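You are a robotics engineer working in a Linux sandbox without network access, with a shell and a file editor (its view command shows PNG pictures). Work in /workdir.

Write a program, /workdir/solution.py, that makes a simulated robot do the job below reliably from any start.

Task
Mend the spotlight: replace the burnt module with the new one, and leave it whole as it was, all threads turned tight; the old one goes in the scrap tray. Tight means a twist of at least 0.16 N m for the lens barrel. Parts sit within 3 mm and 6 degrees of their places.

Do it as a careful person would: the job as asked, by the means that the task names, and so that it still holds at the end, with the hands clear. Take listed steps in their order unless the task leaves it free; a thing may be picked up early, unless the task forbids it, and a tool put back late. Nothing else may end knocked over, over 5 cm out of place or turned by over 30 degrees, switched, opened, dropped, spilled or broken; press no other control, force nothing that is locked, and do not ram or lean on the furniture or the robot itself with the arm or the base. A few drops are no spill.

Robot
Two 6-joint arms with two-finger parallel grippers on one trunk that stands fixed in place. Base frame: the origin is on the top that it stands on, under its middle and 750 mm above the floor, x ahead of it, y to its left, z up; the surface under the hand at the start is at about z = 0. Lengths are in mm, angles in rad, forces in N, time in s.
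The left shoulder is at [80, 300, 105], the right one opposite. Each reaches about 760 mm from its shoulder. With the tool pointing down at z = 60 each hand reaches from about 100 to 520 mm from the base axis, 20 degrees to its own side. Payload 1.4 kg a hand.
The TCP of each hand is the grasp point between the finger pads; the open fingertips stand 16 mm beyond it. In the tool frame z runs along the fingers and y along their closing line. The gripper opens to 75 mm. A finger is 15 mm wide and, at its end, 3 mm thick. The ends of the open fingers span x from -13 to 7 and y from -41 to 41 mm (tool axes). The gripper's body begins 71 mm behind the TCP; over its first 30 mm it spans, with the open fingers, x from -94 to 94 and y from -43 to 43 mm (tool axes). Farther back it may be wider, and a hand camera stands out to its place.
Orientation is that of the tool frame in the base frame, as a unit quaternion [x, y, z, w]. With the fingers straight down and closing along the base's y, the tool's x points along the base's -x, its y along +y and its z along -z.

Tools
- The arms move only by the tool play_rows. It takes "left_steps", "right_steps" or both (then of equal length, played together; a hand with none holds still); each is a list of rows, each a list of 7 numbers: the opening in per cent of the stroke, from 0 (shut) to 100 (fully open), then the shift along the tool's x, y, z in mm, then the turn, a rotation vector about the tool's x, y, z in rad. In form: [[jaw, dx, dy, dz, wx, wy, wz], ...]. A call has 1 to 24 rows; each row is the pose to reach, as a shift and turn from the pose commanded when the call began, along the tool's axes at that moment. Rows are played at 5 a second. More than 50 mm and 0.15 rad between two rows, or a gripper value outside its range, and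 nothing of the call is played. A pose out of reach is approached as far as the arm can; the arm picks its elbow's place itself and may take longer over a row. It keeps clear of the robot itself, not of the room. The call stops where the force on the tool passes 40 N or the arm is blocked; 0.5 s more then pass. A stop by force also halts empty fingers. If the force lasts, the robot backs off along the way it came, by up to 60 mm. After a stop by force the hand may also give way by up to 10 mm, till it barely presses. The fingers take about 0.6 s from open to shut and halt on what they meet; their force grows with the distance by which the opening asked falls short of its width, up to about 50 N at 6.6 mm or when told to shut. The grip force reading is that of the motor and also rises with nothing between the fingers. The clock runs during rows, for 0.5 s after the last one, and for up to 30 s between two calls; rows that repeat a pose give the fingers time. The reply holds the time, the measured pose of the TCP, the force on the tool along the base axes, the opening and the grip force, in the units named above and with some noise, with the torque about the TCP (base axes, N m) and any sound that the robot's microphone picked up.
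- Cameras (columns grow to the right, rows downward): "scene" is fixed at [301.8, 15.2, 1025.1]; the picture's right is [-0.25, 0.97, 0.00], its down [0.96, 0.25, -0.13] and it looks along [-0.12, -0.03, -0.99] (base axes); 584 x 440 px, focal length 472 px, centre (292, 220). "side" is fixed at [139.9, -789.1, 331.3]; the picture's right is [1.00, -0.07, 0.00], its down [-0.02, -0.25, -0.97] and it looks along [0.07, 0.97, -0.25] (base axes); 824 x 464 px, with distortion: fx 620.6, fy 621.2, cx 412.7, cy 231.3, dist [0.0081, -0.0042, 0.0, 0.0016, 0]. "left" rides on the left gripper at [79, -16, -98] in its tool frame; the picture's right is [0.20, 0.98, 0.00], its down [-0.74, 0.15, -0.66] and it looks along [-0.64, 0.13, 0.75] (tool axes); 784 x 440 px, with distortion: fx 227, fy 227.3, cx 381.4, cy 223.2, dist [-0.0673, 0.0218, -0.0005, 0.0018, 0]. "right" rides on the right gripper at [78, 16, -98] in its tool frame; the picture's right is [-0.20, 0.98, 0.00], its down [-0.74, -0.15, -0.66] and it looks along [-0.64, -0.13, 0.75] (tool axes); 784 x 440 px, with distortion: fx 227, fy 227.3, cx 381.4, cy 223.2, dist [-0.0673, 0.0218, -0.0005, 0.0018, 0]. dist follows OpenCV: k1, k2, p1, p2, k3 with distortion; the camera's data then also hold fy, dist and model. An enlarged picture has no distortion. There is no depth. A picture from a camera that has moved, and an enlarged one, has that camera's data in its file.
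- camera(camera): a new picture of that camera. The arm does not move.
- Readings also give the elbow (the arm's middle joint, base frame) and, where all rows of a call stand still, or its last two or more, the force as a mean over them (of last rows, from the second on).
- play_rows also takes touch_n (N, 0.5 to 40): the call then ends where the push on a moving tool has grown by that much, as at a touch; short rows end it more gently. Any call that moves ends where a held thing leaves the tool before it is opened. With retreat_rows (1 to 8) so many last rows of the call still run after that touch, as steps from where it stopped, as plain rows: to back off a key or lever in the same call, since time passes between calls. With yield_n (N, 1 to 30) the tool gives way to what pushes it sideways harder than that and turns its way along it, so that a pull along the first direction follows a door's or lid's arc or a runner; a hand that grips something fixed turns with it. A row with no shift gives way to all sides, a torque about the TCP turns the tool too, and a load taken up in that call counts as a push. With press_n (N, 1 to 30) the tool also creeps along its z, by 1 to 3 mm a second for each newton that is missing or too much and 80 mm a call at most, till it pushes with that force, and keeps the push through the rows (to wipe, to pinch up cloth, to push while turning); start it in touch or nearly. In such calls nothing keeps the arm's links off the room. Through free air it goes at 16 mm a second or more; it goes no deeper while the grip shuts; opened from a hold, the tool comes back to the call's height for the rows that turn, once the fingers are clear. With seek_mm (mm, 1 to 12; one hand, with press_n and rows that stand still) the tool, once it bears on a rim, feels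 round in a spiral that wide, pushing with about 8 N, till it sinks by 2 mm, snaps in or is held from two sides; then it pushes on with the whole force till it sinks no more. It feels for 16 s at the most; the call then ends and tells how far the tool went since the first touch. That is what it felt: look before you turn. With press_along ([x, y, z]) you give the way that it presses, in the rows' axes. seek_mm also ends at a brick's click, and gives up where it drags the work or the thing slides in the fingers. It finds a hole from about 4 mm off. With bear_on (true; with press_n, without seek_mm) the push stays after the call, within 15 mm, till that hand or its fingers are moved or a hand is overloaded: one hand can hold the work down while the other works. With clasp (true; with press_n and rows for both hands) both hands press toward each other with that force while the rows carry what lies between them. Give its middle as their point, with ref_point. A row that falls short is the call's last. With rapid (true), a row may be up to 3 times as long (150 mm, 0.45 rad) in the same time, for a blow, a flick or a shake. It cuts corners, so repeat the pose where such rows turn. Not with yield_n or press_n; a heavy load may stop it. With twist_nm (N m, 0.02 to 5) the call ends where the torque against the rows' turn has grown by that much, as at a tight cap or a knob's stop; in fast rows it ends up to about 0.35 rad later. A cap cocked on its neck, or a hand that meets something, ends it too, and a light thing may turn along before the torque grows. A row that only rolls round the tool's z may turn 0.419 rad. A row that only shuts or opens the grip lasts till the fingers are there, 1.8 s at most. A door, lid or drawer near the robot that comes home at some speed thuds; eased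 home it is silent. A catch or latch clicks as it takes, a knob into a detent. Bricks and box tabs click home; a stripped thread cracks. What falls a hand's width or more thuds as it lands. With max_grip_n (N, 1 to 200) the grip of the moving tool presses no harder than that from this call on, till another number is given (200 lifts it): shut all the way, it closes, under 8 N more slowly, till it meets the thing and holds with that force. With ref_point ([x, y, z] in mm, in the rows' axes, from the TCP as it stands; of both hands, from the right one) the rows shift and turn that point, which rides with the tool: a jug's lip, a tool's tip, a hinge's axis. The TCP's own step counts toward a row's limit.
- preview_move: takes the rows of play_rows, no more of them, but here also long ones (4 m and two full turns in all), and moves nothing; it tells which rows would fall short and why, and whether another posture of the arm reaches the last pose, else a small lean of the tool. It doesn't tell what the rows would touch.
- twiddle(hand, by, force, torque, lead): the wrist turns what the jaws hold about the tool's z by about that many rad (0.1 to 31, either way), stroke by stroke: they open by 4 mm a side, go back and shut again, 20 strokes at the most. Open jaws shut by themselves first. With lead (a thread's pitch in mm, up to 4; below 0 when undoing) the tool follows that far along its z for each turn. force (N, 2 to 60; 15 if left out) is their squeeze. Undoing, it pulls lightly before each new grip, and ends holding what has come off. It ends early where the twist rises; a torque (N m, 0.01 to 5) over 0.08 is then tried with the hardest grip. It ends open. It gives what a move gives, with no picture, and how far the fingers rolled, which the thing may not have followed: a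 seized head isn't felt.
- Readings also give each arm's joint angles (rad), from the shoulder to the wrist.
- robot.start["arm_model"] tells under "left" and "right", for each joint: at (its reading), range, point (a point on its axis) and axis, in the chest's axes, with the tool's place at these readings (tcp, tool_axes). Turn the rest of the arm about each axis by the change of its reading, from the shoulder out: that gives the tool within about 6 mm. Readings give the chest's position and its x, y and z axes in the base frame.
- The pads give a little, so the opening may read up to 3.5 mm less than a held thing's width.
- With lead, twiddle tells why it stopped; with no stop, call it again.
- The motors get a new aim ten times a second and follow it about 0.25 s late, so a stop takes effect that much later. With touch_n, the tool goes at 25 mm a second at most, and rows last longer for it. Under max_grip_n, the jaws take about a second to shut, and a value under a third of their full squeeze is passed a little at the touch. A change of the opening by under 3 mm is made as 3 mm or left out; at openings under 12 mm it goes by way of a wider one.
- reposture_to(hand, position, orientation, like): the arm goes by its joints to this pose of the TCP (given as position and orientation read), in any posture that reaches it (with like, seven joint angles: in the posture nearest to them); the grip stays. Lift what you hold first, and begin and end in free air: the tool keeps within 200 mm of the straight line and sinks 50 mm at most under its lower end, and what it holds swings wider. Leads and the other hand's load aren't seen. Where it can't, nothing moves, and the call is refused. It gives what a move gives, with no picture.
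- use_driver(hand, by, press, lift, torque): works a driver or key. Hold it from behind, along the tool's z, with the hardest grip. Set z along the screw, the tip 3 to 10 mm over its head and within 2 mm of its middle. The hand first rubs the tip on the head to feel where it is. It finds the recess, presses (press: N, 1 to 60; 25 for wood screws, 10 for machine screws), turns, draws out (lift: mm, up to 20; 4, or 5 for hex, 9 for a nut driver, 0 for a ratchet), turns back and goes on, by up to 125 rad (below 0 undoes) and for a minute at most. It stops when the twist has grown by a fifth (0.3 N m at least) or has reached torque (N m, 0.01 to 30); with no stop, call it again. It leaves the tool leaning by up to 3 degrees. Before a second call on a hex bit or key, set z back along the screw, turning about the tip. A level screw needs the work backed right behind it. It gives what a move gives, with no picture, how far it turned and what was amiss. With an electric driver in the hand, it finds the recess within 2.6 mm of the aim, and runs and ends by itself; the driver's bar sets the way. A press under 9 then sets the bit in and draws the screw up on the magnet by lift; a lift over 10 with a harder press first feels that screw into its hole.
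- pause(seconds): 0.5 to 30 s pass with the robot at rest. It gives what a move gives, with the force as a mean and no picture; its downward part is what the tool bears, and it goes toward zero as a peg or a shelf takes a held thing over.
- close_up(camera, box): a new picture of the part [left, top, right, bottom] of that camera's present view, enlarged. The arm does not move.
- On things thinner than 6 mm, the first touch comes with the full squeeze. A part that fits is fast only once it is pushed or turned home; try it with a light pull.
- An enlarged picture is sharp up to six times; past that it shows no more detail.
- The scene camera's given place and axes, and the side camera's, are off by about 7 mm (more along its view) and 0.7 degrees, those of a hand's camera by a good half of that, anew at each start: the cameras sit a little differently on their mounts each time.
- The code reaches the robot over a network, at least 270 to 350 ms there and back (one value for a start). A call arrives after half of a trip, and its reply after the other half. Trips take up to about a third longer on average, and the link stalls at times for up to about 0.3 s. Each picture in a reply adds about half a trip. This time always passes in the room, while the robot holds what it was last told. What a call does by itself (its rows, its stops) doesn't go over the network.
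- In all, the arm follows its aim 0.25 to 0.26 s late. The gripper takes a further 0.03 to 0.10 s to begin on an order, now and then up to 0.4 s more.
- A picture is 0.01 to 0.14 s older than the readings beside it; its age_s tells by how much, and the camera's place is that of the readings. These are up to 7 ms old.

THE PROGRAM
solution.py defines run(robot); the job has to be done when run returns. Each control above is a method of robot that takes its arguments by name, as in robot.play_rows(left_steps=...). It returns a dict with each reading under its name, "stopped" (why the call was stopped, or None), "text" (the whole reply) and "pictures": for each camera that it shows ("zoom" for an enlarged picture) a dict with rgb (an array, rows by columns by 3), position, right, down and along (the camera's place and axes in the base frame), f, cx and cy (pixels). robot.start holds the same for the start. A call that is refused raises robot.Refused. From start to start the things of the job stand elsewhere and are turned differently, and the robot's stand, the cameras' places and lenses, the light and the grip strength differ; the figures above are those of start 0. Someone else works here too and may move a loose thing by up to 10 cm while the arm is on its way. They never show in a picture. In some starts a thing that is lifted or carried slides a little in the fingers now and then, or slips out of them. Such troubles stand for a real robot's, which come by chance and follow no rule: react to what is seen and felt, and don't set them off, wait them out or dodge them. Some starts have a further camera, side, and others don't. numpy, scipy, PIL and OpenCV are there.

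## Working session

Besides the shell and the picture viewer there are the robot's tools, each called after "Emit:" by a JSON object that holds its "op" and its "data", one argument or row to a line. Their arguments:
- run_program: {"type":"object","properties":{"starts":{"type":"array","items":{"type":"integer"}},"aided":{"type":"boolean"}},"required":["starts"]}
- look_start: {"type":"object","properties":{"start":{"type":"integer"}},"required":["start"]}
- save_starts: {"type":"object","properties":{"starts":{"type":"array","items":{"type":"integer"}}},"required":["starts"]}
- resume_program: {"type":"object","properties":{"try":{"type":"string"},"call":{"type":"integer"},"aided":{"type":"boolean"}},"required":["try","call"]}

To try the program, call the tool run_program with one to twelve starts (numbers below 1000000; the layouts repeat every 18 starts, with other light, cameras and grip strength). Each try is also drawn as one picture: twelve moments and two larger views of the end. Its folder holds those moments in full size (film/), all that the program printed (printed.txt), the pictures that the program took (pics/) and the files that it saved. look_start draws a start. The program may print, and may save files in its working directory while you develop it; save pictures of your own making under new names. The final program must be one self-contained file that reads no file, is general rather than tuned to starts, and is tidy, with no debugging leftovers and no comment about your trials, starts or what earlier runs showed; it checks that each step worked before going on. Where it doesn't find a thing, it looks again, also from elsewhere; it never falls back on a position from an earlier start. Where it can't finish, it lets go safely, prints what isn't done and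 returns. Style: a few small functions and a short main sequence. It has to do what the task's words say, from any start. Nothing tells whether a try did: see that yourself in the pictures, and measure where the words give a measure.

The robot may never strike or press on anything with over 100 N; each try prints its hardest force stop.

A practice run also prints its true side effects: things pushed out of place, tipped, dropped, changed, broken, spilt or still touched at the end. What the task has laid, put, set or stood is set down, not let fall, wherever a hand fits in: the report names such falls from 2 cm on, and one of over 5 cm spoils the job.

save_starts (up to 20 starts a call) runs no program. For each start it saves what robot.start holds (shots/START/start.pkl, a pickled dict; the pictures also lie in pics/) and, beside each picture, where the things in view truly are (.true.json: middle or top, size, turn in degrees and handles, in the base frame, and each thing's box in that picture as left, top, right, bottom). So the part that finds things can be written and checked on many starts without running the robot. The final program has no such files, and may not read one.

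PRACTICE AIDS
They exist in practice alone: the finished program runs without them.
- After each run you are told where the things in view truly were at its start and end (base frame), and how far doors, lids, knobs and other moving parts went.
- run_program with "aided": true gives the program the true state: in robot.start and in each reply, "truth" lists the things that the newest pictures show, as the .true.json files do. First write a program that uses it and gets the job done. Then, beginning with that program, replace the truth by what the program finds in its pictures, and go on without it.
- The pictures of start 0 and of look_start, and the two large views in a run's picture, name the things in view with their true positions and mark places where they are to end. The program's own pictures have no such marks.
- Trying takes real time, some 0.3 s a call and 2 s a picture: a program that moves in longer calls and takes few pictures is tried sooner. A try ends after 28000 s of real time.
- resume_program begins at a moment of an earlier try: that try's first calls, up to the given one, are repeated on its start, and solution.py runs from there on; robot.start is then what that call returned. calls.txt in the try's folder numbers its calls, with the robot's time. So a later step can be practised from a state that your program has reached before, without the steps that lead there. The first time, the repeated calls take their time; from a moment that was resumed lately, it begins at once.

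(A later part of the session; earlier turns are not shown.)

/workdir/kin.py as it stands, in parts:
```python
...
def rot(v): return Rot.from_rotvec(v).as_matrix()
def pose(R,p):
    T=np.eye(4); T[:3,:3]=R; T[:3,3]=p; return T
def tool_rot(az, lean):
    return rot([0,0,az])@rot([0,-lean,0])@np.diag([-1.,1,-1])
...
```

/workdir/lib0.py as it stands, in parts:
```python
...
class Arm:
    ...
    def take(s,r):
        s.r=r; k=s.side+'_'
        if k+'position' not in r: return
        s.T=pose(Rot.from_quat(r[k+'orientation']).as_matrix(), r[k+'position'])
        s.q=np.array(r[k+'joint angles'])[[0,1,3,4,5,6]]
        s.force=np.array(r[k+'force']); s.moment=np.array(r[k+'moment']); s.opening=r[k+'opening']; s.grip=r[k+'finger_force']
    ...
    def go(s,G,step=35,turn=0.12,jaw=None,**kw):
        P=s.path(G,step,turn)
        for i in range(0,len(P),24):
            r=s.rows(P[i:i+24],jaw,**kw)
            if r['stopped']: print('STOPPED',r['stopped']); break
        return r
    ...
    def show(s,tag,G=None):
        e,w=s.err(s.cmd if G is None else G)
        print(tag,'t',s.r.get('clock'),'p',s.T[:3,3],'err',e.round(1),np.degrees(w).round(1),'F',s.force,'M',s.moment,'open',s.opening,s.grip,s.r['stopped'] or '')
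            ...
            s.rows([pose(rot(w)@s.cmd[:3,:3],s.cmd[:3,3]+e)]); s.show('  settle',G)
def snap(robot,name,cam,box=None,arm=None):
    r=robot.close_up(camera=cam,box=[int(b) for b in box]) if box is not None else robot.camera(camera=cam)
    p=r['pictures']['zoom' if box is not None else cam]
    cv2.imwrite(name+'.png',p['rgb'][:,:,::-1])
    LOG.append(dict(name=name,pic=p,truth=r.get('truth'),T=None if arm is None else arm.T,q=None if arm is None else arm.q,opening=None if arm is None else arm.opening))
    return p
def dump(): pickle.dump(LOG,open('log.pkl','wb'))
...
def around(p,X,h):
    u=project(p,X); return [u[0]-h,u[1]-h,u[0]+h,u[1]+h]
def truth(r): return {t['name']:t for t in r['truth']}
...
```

Emit:
{"op": "run_program", "data": {
  "starts": [6],
  "aided": true
}}

```text
start 6: the program ran to its end; ended at 42 s after 39 calls; force stops 0; side effects: none; picture: runs/003_start6/film.png
truly, at the start (base frame, mm): spotlight body middle [264.0, -79.0, 41.0], turned -87.0 degrees; new module middle [294.0, -197.0, 9.0], turned -170.0 degrees; reflector cup middle [264.0, -79.0, 96.0], turned -87.0 degrees; lens barrel middle [264.0, -79.0, 91.0], turned -87.0 degrees; burnt module middle [264.0, -79.0, 83.0], turned -87.0 degrees; scrap top [255.0, 140.0, 4.0], turned -87.0 degrees; scrap tray middle [255.0, 140.0, 14.0], turned -87.0 degrees; leaflet middle [565.0, 14.0, 133.0], turned -104.0 degrees; blue tote middle [625.0, -550.0, 50.0], turned -91.0 degrees
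truly, at the end (base frame, mm): spotlight body middle [264.0, -79.0, 41.0], turned -87.0 degrees; new module middle [294.0, -197.0, 9.0], turned -170.0 degrees; reflector cup middle [264.0, -79.0, 96.0], turned -87.0 degrees; lens barrel middle [264.0, -79.0, 91.0], turned -87.0 degrees; burnt module middle [264.0, -79.0, 83.0], turned -87.0 degrees; scrap top [255.0, 140.0, 4.0], turned -87.0 degrees; scrap tray middle [255.0, 140.0, 14.0], turned -87.0 degrees; leaflet middle [565.0, 14.0, 133.0], turned -104.0 degrees
rr [ 0.1 -0.2  0.1] [ 0.3 -0.3 -0.1] F [-0.1  0.4  1.1] M [-0.04  0.05 -0.02] open 75.0 0.0 
  settle t 10.6 p [263.9 -78.9 149.8] err [ 0.1 -0.1  0.2] [ 0.3 -0.3 -0.1] F [0.6 0.2 0.6] M [0.   0.01 0.01] open 75.0 0.1 
  settle t 11.7 p [263.4 -78.8 149.7] err [ 0.6 -0.2  0.3] [-0.2  0.1 -0.1] F [-0.4 -0.2 -0.1] M [ 0.03  0.01 -0.03] open 75.0 0.1 
  settle t 12.8 p [263.9 -79.3 149.7] err [0.1 0.3 0.3] [-0.1  0.2  0.1] F [0.7 0.2 0. ] M [0.04 0.01 0.01] open 75.0 0.1 
go2 t 16.5 p [263.5 -80.  149.1] err [0.5 1.  0.9] [-0.1 -0.4 -0.5] F [-0.2 -1.  -1.3] M [0.   0.01 0.  ] open 75.0 0.1 
  settle t 17.8 p [263.9 -79.2 149.3] err [0.1 0.2 0.7] [0.1 0.1 0.1] F [-0.4 -1.7 -0.6] M [0.01 0.02 0.01] open 75.0 0.0 
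  settle t 18.8 p [264.1 -79.  149.6] err [-0.1  0.   0.4] [0.  0.1 0.2] F [ 0.   0.  -0.8] M [-0.02 -0.04  0.01] open 75.0 0.0 
  settle t 19.8 p [264.1 -78.9 149.6] err [-0.1 -0.1  0.4] [0.  0.1 0.2] F [-0.4 -0.2 -0.6] M [0. 0. 0.] open 75.0 0.0 
go3 t 24.1 p [262.8 -79.1 149.1] err [1.2 0.1 0.9] [0.2 0.4 0.1] F [-1.2  0.1  0.2] M [ 0.02 -0.01 -0.05] open 75.0 0.1 
  settle t 25.1 p [264.7 -79.4 150.1] err [-0.7  0.4 -0.1] [ 0.1 -0.3  0.1] F [-1.9 -0.6 -0.7] M [ 0.01 -0.02 -0.02] open 75.0 0.1 
  settle t 26.1 p [264.9 -79.  150.3] err [-0.9  0.  -0.3] [ 0.1 -0.2  0.1] F [-0.2 -0.5 -0.6] M [-0.02  0.02  0.  ] open 75.0 0.1 
  settle t 27.2 p [264.  -78.1 150.3] err [ 0.  -0.9 -0.3] [ 0.1 -0.2 -0.2] F [1.7 0.5 1.3] M [-0.04  0.02  0.  ] open 75.0 0.0 
go4 t 30.6 p [262.7 -80.1 149.9] err [1.3 1.1 0.1] [-0.5  0.  -0.4] F [-1.2 -1.2 -0.9] M [ 0.04 -0.02 -0.01] open 75.0 0.0 
  settle t 31.7 p [263.9 -78.4 150.4] err [ 0.1 -0.6 -0.4] [ 0.1 -0.2  0. ] F [ 0.2 -0.4 -0.5] M [0.04 0.03 0.01] open 75.0 0.2 
  settle t 32.7 p [264.3 -78.4 150.3] err [-0.3 -0.6 -0.3] [ 0.  -0.1  0. ] F [-1.  -0.6 -0.8] M [ 0.01  0.02 -0.01] open 75.0 0.0 
  settle t 33.8 p [264.9 -78.6 150.4] err [-0.9 -0.4 -0.4] [0.2 0.1 0.2] F [-0.1 -1.1  0.2] M [0.02 0.02 0.  ] open 75.0 0.0 
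go5 t 37.6 p [250.7 -93.2 151. ] err [-0.3 -0.5 -1. ] [ 0.2 -0.6  0.2] F [0.7 0.6 1.5] M [-0.03 -0.02 -0.02] open 75.0 0.0 
  settle t 38.8 p [250.2 -94.6 149.1] err [0.2 0.9 0.9] [ 0.  -0.2 -0.1] F [-0.8 -0.6  0.7] M [ 0.05  0.04 -0.01] open 75.0 0.1 
  settle t 39.8 p [249.9 -94.3 149.1] err [0.5 0.6 0.9] [ 0.1 -0.1 -0.2] F [0.7 0.2 0.7] M [-0.02  0.02 -0.05] open 75.0 0.0 
  settle t 40.9 p [250.9 -92.6 150.6] err [-0.5 -1.1 -0.6] [-0.4  0.5 -0.1] F [-0.3  0.6 -0.5] M [0.01 0.01 0.02] open 75.0 0.1
```

```bash
cd /workdir; head -32 runs/003_start6/printed.txt | cut -c1-200; cat > mont.py <<'EOF'
import sys,cv2,numpy as np,glob
out,cols,w=sys.argv[1],int(sys.argv[2]),int(sys.argv[3]); ims=[]
for f in sys.argv[4:]:
    im=cv2.imread(f); h=int(w*440/784) if w>0 else 0
    im=cv2.resize(im,(w,int(im.shape[0]*w/im.shape[1])),interpolation=cv2.INTER_AREA)
    cv2.putText(im,f.split('/')[-1][:-4],(4,14),0,0.5,(0,255,255),1); ims.append(im)
rows=[]
for i in range(0,len(ims),cols):
    r=ims[i:i+cols]; H=max(x.shape[0] for x in r); row=np.zeros((H,w*cols,3),np.uint8)
    for j,x in enumerate(r): row[:x.shape[0],j*w:j*w+w]=x
    rows.append(row)
cv2.imwrite(out,np.vstack(rows))
EOF
R=runs/003_start6; python3 mont.py v/a.png 2 784 $R/h1.png $R/z1.png $R/h4.png $R/z5.png $R/s1.png $R/s4.png
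```

```text
clock: 1.7
left_position: [395.3, 294.7, 116.6]
left_orientation: [-0.001, 1.0, -0.004, -0.01]
left_force: [-0.7, -0.1, 0.8]
left_moment: [-0.01, 0.01, 0.0]
left_opening: 75.0
left_finger_force: 0.0
left_joint angles: [0.01, 0.44, 0.0, 1.323, 1.4, 1.562, 0.012]
left_elbow: [193.1, 299.1, 344.0]
right_position: [356.4, -295.3, 198.7]
right_orientation: [0.002, 0.981, 0.001, 0.194]
right_force: [2.1, -0.2, 1.1]
right_moment: [0.02, 0.01, 0.02]
right_opening: 75.0
right_finger_force: 0.0
right_joint angles: [0.014, -0.065, 0.0, 1.597, 1.218, 1.574, 0.016]
right_elbow: [63.0, -299.9, 368.0]
right joints allow a turn about the tool's z of: [2.094, -2.094]
chest position: [0.2, -0.0, 105.0]
chest axes: [[1.0, 0.0, 0.0], [0.0, 1.0, 0.0], [0.0, 0.0, 1.0]] []
up t 1.7 p [ 356.4 -295.3  198.7] err [ 0.1 -0.3  0.5] [-0.2 -0.5  0.2] F [ 2.1 -0.2  1.1] M [0.02 0.01 0.02] open 75.0 0.0 
go0 t 4.0 p [259.7 -82.5 187.8] err [4.3 3.5 2.2] [ 0.4 -0.7  0.2] F [-1.1 -0.9 -2. ] M [0.01 0.   0.  ] open 75.0 0.0 
  settle t 5.0 p [264.3 -77.6 190.4] err [-0.3 -1.4 -0.4] [ 0.  -0.2  0.2] F [0.6 0.8 0.1] M [0.01 0.05 0.  ] open 75.0 0.1 
  settle t 6.2 p [266.6 -77.  190.9] err [-2.6 -2.  -0.9] [-0.2  0.1  0. ] F [0.5 0.1 0.4] M [ 0.04  0.04 -0.03] open 75.0 0.0 
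  settle t 7.3 p [265.4 -77.1 190.5] err [-1.4 -1.9 -0.5] [-0.1  0.1 -0.2] F [0.8 0.2 0.3] M [-0.01  0.    0.01] open 75.0 0.1 
go1 t 9.5 p [263.9 -78.8 149.9] err [ 0.1 -0.2  0.1] [ 0.3 -0.3 -0.1] F [-0.1  0.4  1.1] M [-0.04  0.05 -0.02] open 75.0 0.0 
  settle t 10.6 p [263.9 -78.9 149.8] err [ 0.1 -0.1  0.2] [ 0.3 -0.3 -0.1] F [0.6 0.2 0.6] M [0.   0.01 0.01] open 75.0 0.1 
  settle t 11.7 p [263.4 -78.8 149.7] err [ 0.6 -0.2  0.3] [-0.2  0.1 -0.1] F [-0.4 -0.2 -0.1] M [ 0.03  0.01 -0.03] open 75.0 0.1 
  settle t 12.8 p [263.9 -79.3 149.7] err [0.1 0.3 0.3] [-0.1  0.2  0.1] F [0.7 0.2 0. ] M [0.04 0.01 0.01] open 75.0 0.1 
go2 t 16.5 p [263.5 -80.  149.1] err [0.5 1.  0.9] [-0.1 -0.4 -0.5] F [-0.2 -1.  -1.3] M [0.   0.01 0.  ] open 75.0 0.1 
  settle t 17.8 p [263.9 -79.2 149.3] err [0.1 0.2 0.7] [0.1 0.1 0.1] F [-0.4 -1.7 -0.6] M [0.01 0.02 0.01] open 75.0 0.0 
  settle t 18.8 p [264.1 -79.  149.6] err [-0.1  0.   0.4] [0.  0.1 0.2] F [ 0.   0.  -0.8] M [-0.02 -0.04  0.01] open 75.0 0.0 
```

View /workdir/v/a.png

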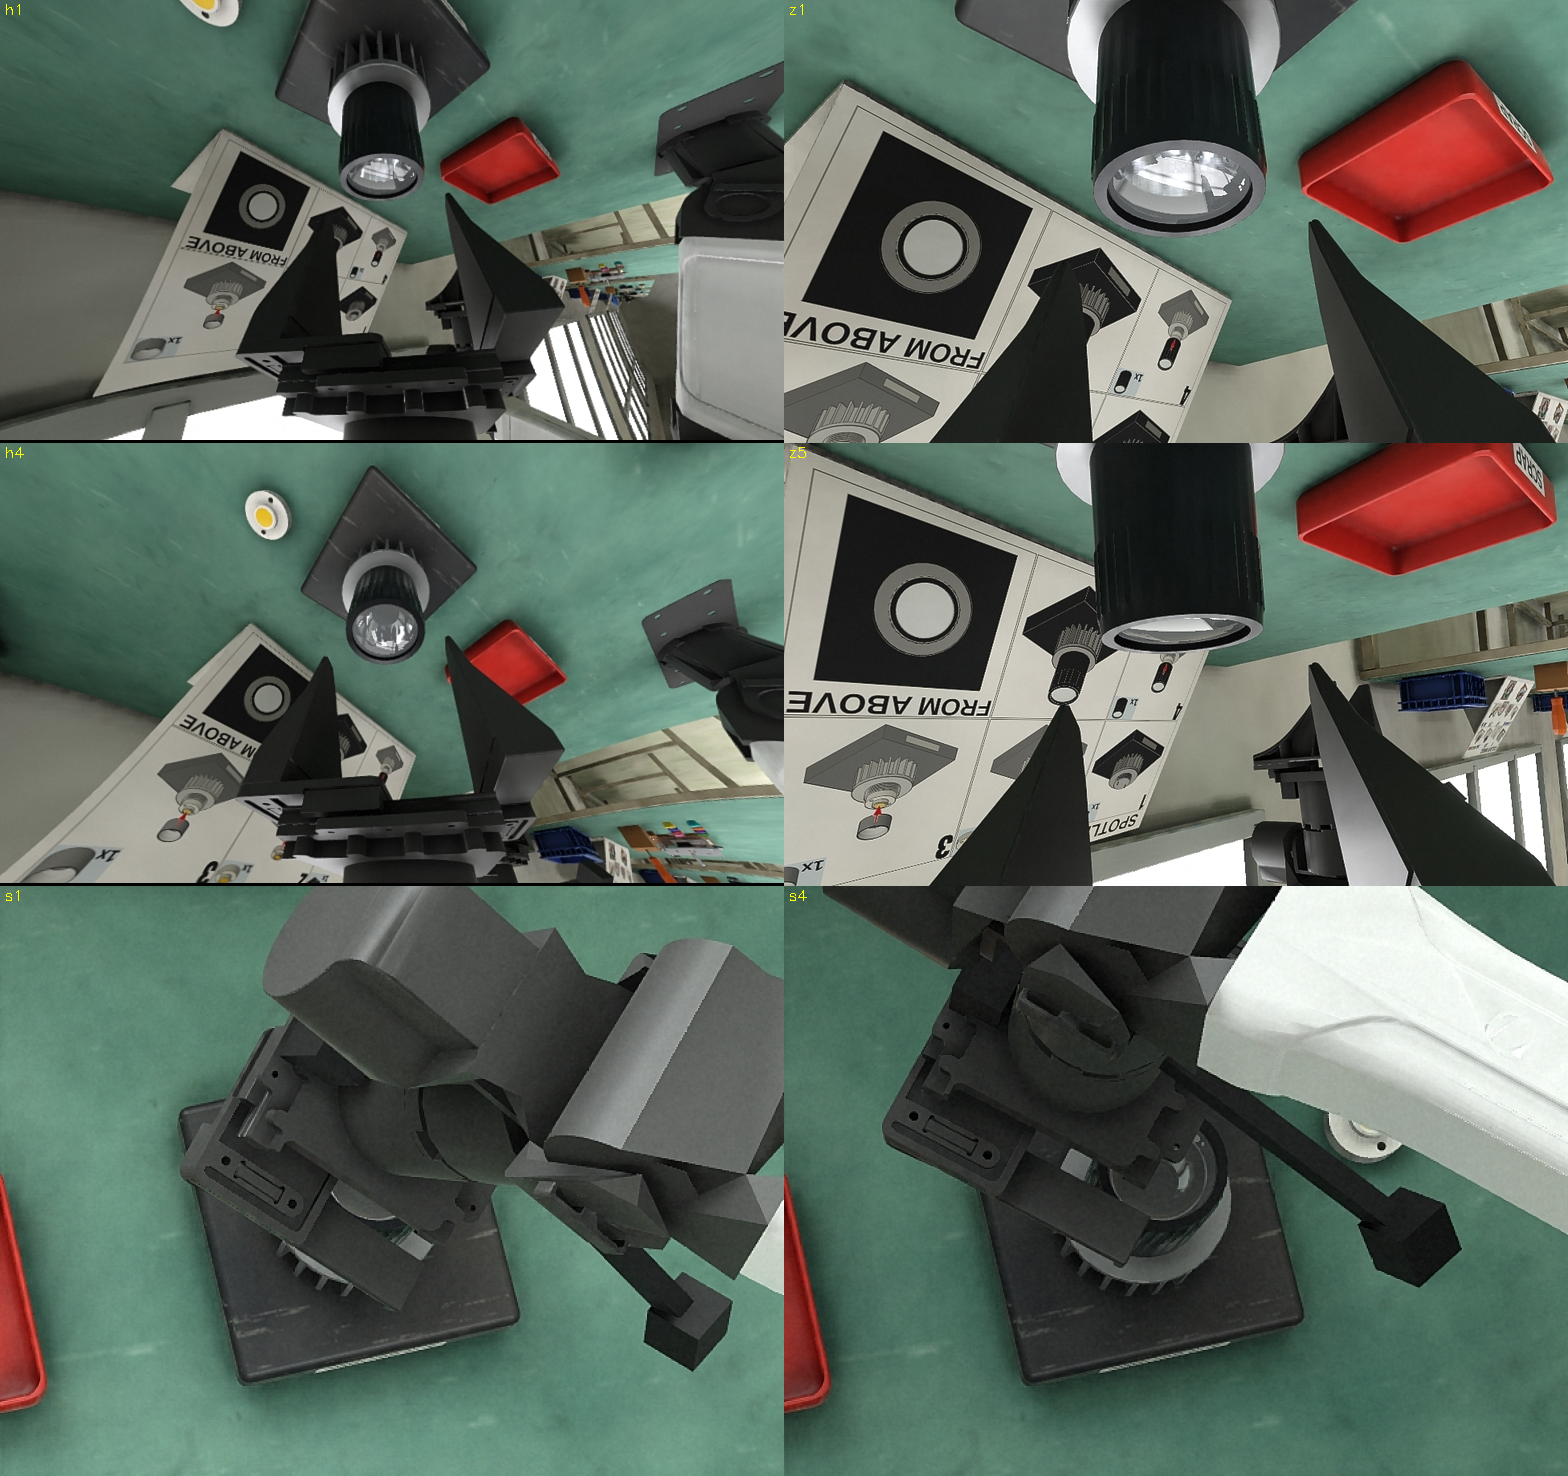

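```bash
cd /workdir; cat > vis0.py <<'EOF'
import numpy as np, cv2, pickle
from kin import *
from scipy.optimize import least_squares
np.set_printoptions(suppress=True,linewidth=200,precision=2)
def campose(p): 
    R=Rot.from_matrix(np.array([p['right'],p['down'],p['along']]).T).as_matrix(); return pose(R,p['position'])
def proj(p,C,X):
    d=(np.asarray(X,float)-C[:3,3])@C[:3,:3]; x=d[...,0]/d[...,2]; y=d[...,1]/d[...,2]
    if 'dist' in p:
        k1,k2,p1,p2,k3=p['dist']; r=x*x+y*y; g=1+k1*r+k2*r*r+k3*r**3
        x,y=x*g+2*p1*x*y+p2*(r+2*x*x), y*g+p1*(r+2*y*y)+2*p2*x*y
    return np.stack([x*p['f']+p['cx'],y*p.get('fy',p['f'])+p['cy']],-1)
def circle(r,z,n=72):
    t=np.linspace(0,2*np.pi,n,endpoint=False); return np.c_[r*np.cos(t),r*np.sin(t),np.full(n,z)]
def square(h,z,n=20):
    t=np.linspace(-h,h,n); o=np.full(n,h); Z=np.full(n,z)
    return np.vstack([np.c_[t,-o,Z],np.c_[o,t,Z],np.c_[-t,o,Z],np.c_[-o,-t,Z]])
def app(T,X): return X@T[:3,:3].T+T[:3,3]
def draw(im,u,col,k=1):
    for a in u:
        if np.all(abs(a)<5000): cv2.circle(im,tuple(int(v) for v in ((a+0.5)*k-0.5)*16),16,col,-1,cv2.LINE_AA,4)
EOF
python3 -c "
from vis0 import *
L=pickle.load(open('runs/003_start6/log.pkl','rb'))
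B=pose(rot([0,0,np.radians(-87)]),[264,-79,0])
for e in L:
    p=e['pic']; C=campose(p); im=p['rgb'][:,:,::-1].copy()
    if e['name'][0]!='s': print(e['name'],(np.linalg.inv(e['T'])@C)[:3].round(3).tolist(),p['f'],p['cx'],p['cy'])
    for X in (square(65,0),square(65,20),circle(37,62),circle(27,120),circle(27,62)): draw(im,proj(p,C,app(B,X)),(0,0,255))
    draw(im,proj(p,C,app(e['T'],np.array([[7,37.5,16],[7,-37.5,16],[-7,37.5,16],[-7,-37.5,16],[0,0,0]]))),(0,255,255))
    cv2.imwrite('v/o_'+e['name']+'.png',im[:300,200:600] if e['name'][0]=='h' else im)
"; python3 mont.py v/a.png 3 520 v/o_h?.png
```

```text
h0 [[-0.202, -0.739, -0.643, 79.592], [0.979, -0.151, -0.133, 15.817], [0.001, -0.656, 0.754, -98.987]] 227.0 381.4 223.2
z0 [[-0.202, -0.739, -0.643, 79.592], [0.979, -0.151, -0.133, 15.817], [0.001, -0.656, 0.754, -98.987]] 460.6 394.5 281.9
h1 [[-0.202, -0.739, -0.642, 79.427], [0.979, -0.153, -0.132, 15.798], [-0.001, -0.656, 0.755, -99.168]] 227.0 381.4 223.2
z1 [[-0.202, -0.739, -0.642, 79.427], [0.979, -0.153, -0.132, 15.798], [-0.001, -0.656, 0.755, -99.168]] 460.6 394.5 281.9
h2 [[-0.201, -0.739, -0.643, 78.788], [0.98, -0.152, -0.132, 14.975], [0.0, -0.657, 0.754, -99.128]] 227.0 381.4 223.2
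z2 [[-0.201, -0.739, -0.643, 78.788], [0.98, -0.152, -0.132, 14.975], [0.0, -0.657, 0.754, -99.128]] 460.6 394.5 281.9
h3 [[-0.204, -0.739, -0.642, 80.377], [0.979, -0.153, -0.134, 16.679], [0.001, -0.656, 0.755, -99.124]] 227.0 381.4 223.2
z3 [[-0.204, -0.739, -0.642, 80.377], [0.979, -0.153, -0.134, 16.679], [0.001, -0.656, 0.755, -99.124]] 460.6 394.5 281.9
h4 [[-0.202, -0.739, -0.643, 80.075], [0.979, -0.152, -0.133, 15.92], [0.001, -0.657, 0.754, -98.531]] 227.0 381.4 223.2
z4 [[-0.202, -0.739, -0.643, 80.075], [0.979, -0.152, -0.133, 15.92], [0.001, -0.657, 0.754, -98.531]] 460.6 394.5 281.9
h5 [[-0.2, -0.739, -0.644, 79.295], [0.98, -0.151, -0.132, 15.87], [0.0, -0.657, 0.754, -99.818]] 227.0 381.4 223.2
z5 [[-0.2, -0.739, -0.644, 79.295], [0.98, -0.151, -0.132, 15.87], [0.0, -0.657, 0.754, -99.818]] 460.6 394.5 281.9
```

View /workdir/v/a.png

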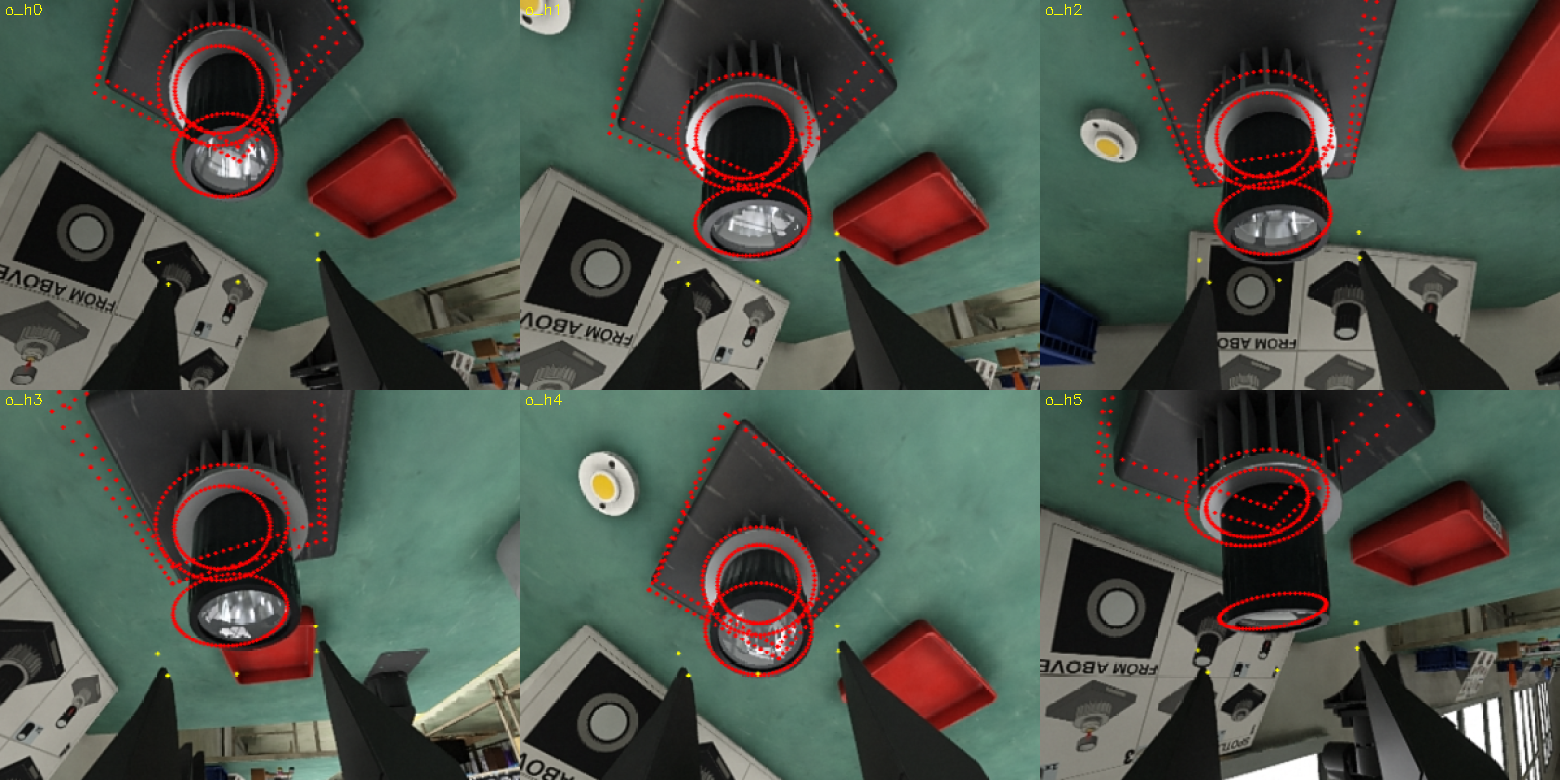

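```bash
cd /workdir; cat > e2.py <<'EOF'
def run(robot):
    tr=truth(robot.start); S=np.array(tr['spotlight body']['centre']); S[2]=0
    a=Arm(robot,'right'); az=np.arctan2(S[1]+300,S[0]-60)
    snap(robot,'f75','right',[300,150,490,260],arm=a)
    a.rows([a.cmd]*3,jaw=40); snap(robot,'f30','right',[300,150,490,260],arm=a); a.show('40')
    a.rows([a.cmd]*3,jaw=0); snap(robot,'f0','right',[300,150,490,260],arm=a); a.show('0')
    p=robot.start['pictures']['side']
    a.rows([a.cmd]*3,jaw=100)
    snap(robot,'sidef','side',around(p,a.T[:3,3]+[20,0,40],110),arm=a)
    snap(robot,'sides','side',around(p,S+[0,0,60],70),arm=a)
    G=pose(tool_rot(0,0.4),a.T[:3,3]+[-40,0,80]); r=a.go(G)
    G=pose(tool_rot(az,0.4),S+[0,0,160]); a.go(G); a.show('go')
    for i in range(6):
        a.take(robot.pause(seconds=0.5)); a.show('pause')
    for i in range(4):
        a.rows([a.cmd]); a.show('same')
    for ax in range(3):
        for i in range(8):
            P=a.cmd.copy(); P[ax,3]+=0.4 if i<4 else -0.4
            a.rows([P]*3); a.show('step%d'%ax,G)
    snap(robot,'z','right',[270,0,510,220],arm=a)
    dump()
EOF
cat kin.py lib0.py e2.py > solution.py
```

```text
(no output)
```

Emit:
{"op": "run_program", "data": {
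  "starts": [6],
  "aided": true
}}

```text
start 6: the program crashed; ended at 7 s after 7 calls; force stops 0; side effects: none; picture: runs/004_start6/film.png
truly, at the start (base frame, mm): spotlight body middle [264.0, -79.0, 41.0], turned -87.0 degrees; new module middle [294.0, -197.0, 9.0], turned -170.0 degrees; reflector cup middle [264.0, -79.0, 96.0], turned -87.0 degrees; lens barrel middle [264.0, -79.0, 91.0], turned -87.0 degrees; burnt module middle [264.0, -79.0, 83.0], turned -87.0 degrees; scrap top [255.0, 140.0, 4.0], turned -87.0 degrees; scrap tray middle [255.0, 140.0, 14.0], turned -87.0 degrees; leaflet middle [565.0, 14.0, 133.0], turned -104.0 degrees; blue tote middle [625.0, -550.0, 50.0], turned -91.0 degrees
truly, at the end (base frame, mm): spotlight body middle [264.0, -79.0, 41.0], turned -87.0 degrees; new module middle [294.0, -197.0, 9.0], turned -170.0 degrees; reflector cup middle [264.0, -79.0, 96.0], turned -87.0 degrees; lens barrel middle [264.0, -79.0, 91.0], turned -87.0 degrees; burnt module middle [264.0, -79.0, 83.0], turned -87.0 degrees; scrap top [255.0, 140.0, 4.0], turned -87.0 degrees; scrap tray middle [255.0, 140.0, 14.0], turned -87.0 degrees; leaflet middle [565.0, 14.0, 133.0], turned -104.0 degrees; blue tote middle [625.0, -550.0, 50.0], turned -91.0 degrees
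40 t 2.1 p [ 396.5 -295.5  119.1] err [ 0.  -0.1  0.1] [ 0.1 -0.  -0.1] F [-0.3 -1.  -0.9] M [ 0.01 -0.01  0.  ] open 30.4 0.0 
0 t 4.3 p [ 396.5 -295.4  119.1] err [ 0.  -0.2  0.1] [ 0.1 -0.  -0.1] F [ 0.  -0.7 -0.9] M [-0.02  0.   -0.04] open 0.0 39.3 
Traceback (most recent call last):
  File "solution.py", line 95, in run
    snap(robot,'sidef','side',around(p,a.T[:3,3]+[20,0,40],110),arm=a)
    ~~~~^^^^^^^^^^^^^^^^^^^^^^^^^^^^^^^^^^^^^^^^^^^^^^^^^^^^^^^^^^^^^^
  File "solution.py", line 74, in snap
    r=robot.close_up(camera=cam,box=[int(b) for b in box]) if box is not None else robot.camera(camera=cam)
      ~~~~~~~~~~~~~~^^^^^^^^^^^^^^^^^^^^^^^^^^^^^^^^^^^^^^
Refused: 846 is not a number from 0 to 824
```

```bash
cd /workdir; R=runs/004_start6; cut -c1-110 $R/printed.txt | head -16; python3 mont.py v/a.png 2 784 $R/f75.png $R/f0.png $R/sidef.png $R/sides.png
```

```text
40 t 2.1 p [ 396.5 -295.5  119.1] err [ 0.  -0.1  0.1] [ 0.1 -0.  -0.1] F [-0.3 -1.  -0.9] M [ 0.01 -0.01  0. 
0 t 4.3 p [ 396.5 -295.4  119.1] err [ 0.  -0.2  0.1] [ 0.1 -0.  -0.1] F [ 0.  -0.7 -0.9] M [-0.02  0.   -0.04
Traceback (most recent call last):
  File "solution.py", line 95, in run
    snap(robot,'sidef','side',around(p,a.T[:3,3]+[20,0,40],110),arm=a)
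    ~~~~^^^^^^^^^^^^^^^^^^^^^^^^^^^^^^^^^^^^^^^^^^^^^^^^^^^^^^^^^^^^^^
  File "solution.py", line 74, in snap
    r=robot.close_up(camera=cam,box=[int(b) for b in box]) if box is not None else robot.camera(camera=cam)
      ~~~~~~~~~~~~~~^^^^^^^^^^^^^^^^^^^^^^^^^^^^^^^^^^^^^^
Traceback (most recent call last):
  File "/workdir/mont.py", line 5, in <module>
    im=cv2.resize(im,(w,int(im.shape[0]*w/im.shape[1])),interpolation=cv2.INTER_AREA)
                            ^^^^^^^^
AttributeError: 'NoneType' object has no attribute 'shape'
```

View /workdir/v/a.png

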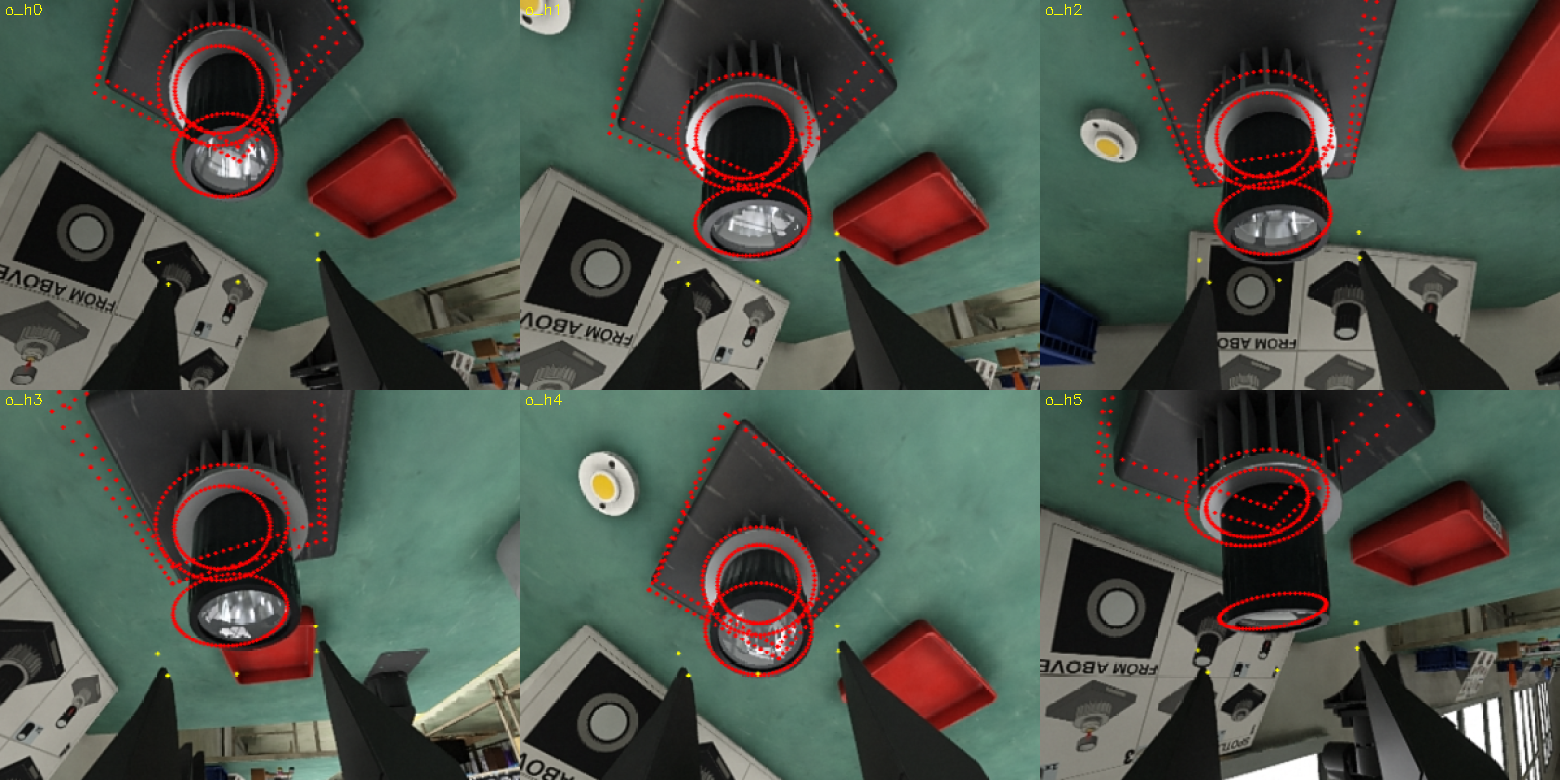

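```bash
cd /workdir; python3 - <<'EOF'
s=open('lib0.py').read()
s=s.replace("""def snap(robot,name,cam,box=None,arm=None):
""","""def snap(robot,name,cam,box=None,arm=None):
    if box is not None:
        H,W=robot.start['pictures'][cam]['rgb'].shape[:2]; box=np.clip(box,0,[W,H,W,H])
""")
open('lib0.py','w').write(s)
EOF
cat kin.py lib0.py e2.py > solution.py
```

```text
(no output)
```

Emit:
{"op": "run_program", "data": {
  "starts": [6],
  "aided": true
}}

```text
start 6: the program ran to its end; ended at 60 s after 45 calls; force stops 0; side effects: none; picture: runs/005_start6/film.png
truly, at the start (base frame, mm): spotlight body middle [264.0, -79.0, 41.0], turned -87.0 degrees; new module middle [294.0, -197.0, 9.0], turned -170.0 degrees; reflector cup middle [264.0, -79.0, 96.0], turned -87.0 degrees; lens barrel middle [264.0, -79.0, 91.0], turned -87.0 degrees; burnt module middle [264.0, -79.0, 83.0], turned -87.0 degrees; scrap top [255.0, 140.0, 4.0], turned -87.0 degrees; scrap tray middle [255.0, 140.0, 14.0], turned -87.0 degrees; leaflet middle [565.0, 14.0, 133.0], turned -104.0 degrees; blue tote middle [625.0, -550.0, 50.0], turned -91.0 degrees
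truly, at the end (base frame, mm): spotlight body middle [264.0, -79.0, 41.0], turned -87.0 degrees; new module middle [294.0, -197.0, 9.0], turned -170.0 degrees; reflector cup middle [264.0, -79.0, 96.0], turned -87.0 degrees; lens barrel middle [264.0, -79.0, 91.0], turned -87.0 degrees; burnt module middle [264.0, -79.0, 83.0], turned -87.0 degrees; scrap top [255.0, 140.0, 4.0], turned -87.0 degrees; scrap tray middle [255.0, 140.0, 14.0], turned -87.0 degrees; leaflet middle [565.0, 14.0, 133.0], turned -104.0 degrees
5 p [263.2 -81.  158.1] err [0.8 2.  1.9] [ 0.3 -0.5  0.3] F [-0.9  0.7 -1. ] M [-0.02  0.02  0.  ] open 74.5 0.2 
step0 t 33.0 p [263.3 -81.  158.2] err [0.7 2.  1.8] [ 0.3 -0.5  0.3] F [-0.9 -1.  -0.8] M [ 0.   -0.01  0.  ] open 74.5 0.2 
step0 t 34.4 p [262.8 -81.1 158.2] err [1.2 2.1 1.8] [ 0.2 -0.4  0.2] F [-0.6 -0.9  0.4] M [0.   0.01 0.03] open 74.5 0.1 
step0 t 35.9 p [262.9 -81.1 158.2] err [1.1 2.1 1.8] [ 0.2 -0.4  0.2] F [ 0.2  0.9 -0.4] M [0.   0.03 0.01] open 74.5 0.1 
step1 t 37.3 p [262.8 -81.  158.3] err [1.2 2.  1.7] [ 0.2 -0.4  0.2] F [-0.4 -0.8 -1. ] M [ 0.02 -0.03  0.04] open 74.5 0.1 
step1 t 38.8 p [262.6 -80.4 158.3] err [1.4 1.4 1.7] [ 0.1 -0.5  0.1] F [ 0.3 -0.7 -0.4] M [-0.02  0.01  0.03] open 74.5 0.0 
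step1 t 40.2 p [262.2 -79.9 158.4] err [1.8 0.9 1.6] [ 0.2 -0.5  0. ] F [ 0.  -1.3 -1.2] M [ 0.    0.02 -0.02] open 74.5 0.0 
step1 t 41.7 p [262.2 -79.6 158.5] err [1.8 0.6 1.5] [ 0.2 -0.5  0. ] F [ 0.2 -1.4  0.1] M [-0.01 -0.01  0.03] open 74.5 0.0 
step1 t 43.2 p [262.2 -79.5 158.6] err [1.8 0.5 1.4] [ 0.2 -0.5  0. ] F [-0.3 -0.7 -0.2] M [ 0.01  0.04 -0.02] open 74.5 0.1 
step1 t 44.7 p [262.3 -79.6 158.6] err [1.7 0.6 1.4] [ 0.2 -0.5  0. ] F [-0.2 -0.1 -0.2] M [ 0.    0.05 -0.04] open 74.5 0.1 
step1 t 46.2 p [262.4 -79.5 158.7] err [1.6 0.5 1.3] [ 0.2 -0.5  0. ] F [-0.8 -0.1  0. ] M [-0.01  0.01  0.05] open 74.5 0.0 
step1 t 47.6 p [262.6 -79.7 158.8] err [1.4 0.7 1.2] [ 0.2 -0.5  0. ] F [-0.8  0.6 -0.1] M [ 0.    0.01 -0.02] open 74.5 0.0 
step2 t 49.0 p [262.7 -79.6 158.8] err [1.3 0.6 1.2] [ 0.2 -0.5  0. ] F [0.1 0.4 0.5] M [ 0.04  0.03 -0.01] open 74.5 0.1 
step2 t 50.5 p [262.5 -79.5 158.9] err [1.5 0.5 1.1] [ 0.1 -0.3  0. ] F [-0.9 -0.6 -1.2] M [ 0.   -0.01 -0.02] open 74.5 0.1 
step2 t 52.0 p [262.5 -79.4 159. ] err [1.5 0.4 1. ] [ 0.1 -0.3  0. ] F [ 0.1  0.  -0.5] M [ 0.03 -0.01  0.05] open 74.5 0.1 
step2 t 53.5 p [262.5 -79.5 159.1] err [1.5 0.5 0.9] [ 0.1 -0.3  0. ] F [-0.3 -0.7 -0.3] M [ 0.02  0.02 -0.03] open 74.5 0.1 
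step2 t 55.0 p [262.6 -79.4 159.2] err [1.4 0.4 0.8] [ 0.1 -0.3  0. ] F [ 0.8 -0.8 -0.4] M [ 0.02 -0.02  0.  ] open 74.5 0.1 
step2 t 56.5 p [262.6 -79.4 159.2] err [1.4 0.4 0.8] [ 0.1 -0.3  0. ] F [ 0.  -0.5  0.4] M [-0.03  0.    0.01] open 74.5 0.0 
step2 t 57.9 p [262.8 -79.4 159.3] err [1.2 0.4 0.7] [ 0.1 -0.3  0. ] F [ 0.1  0.3 -0.2] M [ 0.01  0.01 -0.02] open 74.5 0.0 
step2 t 59.4 p [262.8 -79.4 159.3] err [1.2 0.4 0.7] [ 0.1 -0.3  0. ] F [-1.4 -0.3 -0.3] M [ 0.    0.01 -0.04] open 74.5 0.1
```

```bash
cd /workdir; R=runs/005_start6; cut -c1-90 $R/printed.txt | head -24; python3 mont.py v/a.png 2 784 $R/f75.png $R/f0.png $R/sidef.png $R/sides.png $R/z.png
```

```text
40 t 2.1 p [ 396.5 -295.5  119.1] err [ 0.  -0.1  0.1] [ 0.1 -0.  -0.1] F [-0.3 -1.  -0.9]
0 t 4.3 p [ 396.5 -295.4  119.1] err [ 0.  -0.2  0.1] [ 0.1 -0.  -0.1] F [ 0.  -0.7 -0.9] 
go t 11.7 p [262.3 -82.7 158.3] err [1.7 3.7 1.7] [ 0.2 -0.6  0.5] F [-0.2 -1.2  0.1] M [ 
pause t 13.1 p [262.  -82.4 158.4] err [2.  3.4 1.6] [ 0.1 -0.5  0.5] F [-1. -1.  0.] M [ 
pause t 14.5 p [262.2 -82.3 158.1] err [1.8 3.3 1.9] [ 0.2 -0.6  0.5] F [-1.2 -0.1 -0.3] M
pause t 15.9 p [262.2 -82.2 158.2] err [1.8 3.2 1.8] [ 0.2 -0.6  0.5] F [ 1.1 -0.6 -0.4] M
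pause t 17.3 p [262.2 -82.2 158.2] err [1.8 3.2 1.8] [ 0.2 -0.6  0.5] F [-0.1 -1.  -0.4] M
pause t 18.6 p [262.2 -82.1 158.3] err [1.8 3.1 1.7] [ 0.2 -0.6  0.5] F [-0.6 -0.3 -1. ] M
pause t 20.0 p [262.3 -82.  158.4] err [1.7 3.  1.6] [ 0.2 -0.6  0.5] F [-0.4 -0.8  0. ] M
same t 21.1 p [262.3 -81.9 158.4] err [1.7 2.9 1.6] [ 0.1 -0.5  0.4] F [-0.5 -0.2 -0.1] M 
same t 22.1 p [262.3 -81.9 158.5] err [1.7 2.9 1.5] [ 0.1 -0.5  0.4] F [ 0.1  0.2 -0.3] M 
same t 23.2 p [262.6 -81.5 158.3] err [1.4 2.5 1.7] [ 0.1 -0.5  0.4] F [ 0.4 -0.7 -0.5] M 
same t 24.2 p [262.6 -81.5 158.4] err [1.4 2.5 1.6] [ 0.1 -0.5  0.4] F [-0.1 -1.  -0.4] M 
step0 t 25.8 p [262.8 -81.2 158. ] err [1.2 2.2 2. ] [ 0.1 -0.6  0.4] F [-1.5  0.  -0.3] M
step0 t 27.2 p [262.8 -81.2 158.1] err [1.2 2.2 1.9] [ 0.1 -0.6  0.4] F [-0.2 -0.8 -0.2] M
step0 t 28.6 p [262.8 -81.1 158.2] err [1.2 2.1 1.8] [ 0.1 -0.6  0.4] F [ 0.3 -0.9 -1.3] M
step0 t 30.1 p [263.4 -81.4 158.3] err [0.6 2.4 1.7] [ 0.3 -0.5  0.3] F [-1.4 -0.2 -0.4] M
step0 t 31.5 p [263.2 -81.  158.1] err [0.8 2.  1.9] [ 0.3 -0.5  0.3] F [-0.9  0.7 -1. ] M
step0 t 33.0 p [263.3 -81.  158.2] err [0.7 2.  1.8] [ 0.3 -0.5  0.3] F [-0.9 -1.  -0.8] M
step0 t 34.4 p [262.8 -81.1 158.2] err [1.2 2.1 1.8] [ 0.2 -0.4  0.2] F [-0.6 -0.9  0.4] M
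step0 t 35.9 p [262.9 -81.1 158.2] err [1.1 2.1 1.8] [ 0.2 -0.4  0.2] F [ 0.2  0.9 -0.4] M
step1 t 37.3 p [262.8 -81.  158.3] err [1.2 2.  1.7] [ 0.2 -0.4  0.2] F [-0.4 -0.8 -1. ] M
step1 t 38.8 p [262.6 -80.4 158.3] err [1.4 1.4 1.7] [ 0.1 -0.5  0.1] F [ 0.3 -0.7 -0.4] M
step1 t 40.2 p [262.2 -79.9 158.4] err [1.8 0.9 1.6] [ 0.2 -0.5  0. ] F [ 0.  -1.3 -1.2] M
```

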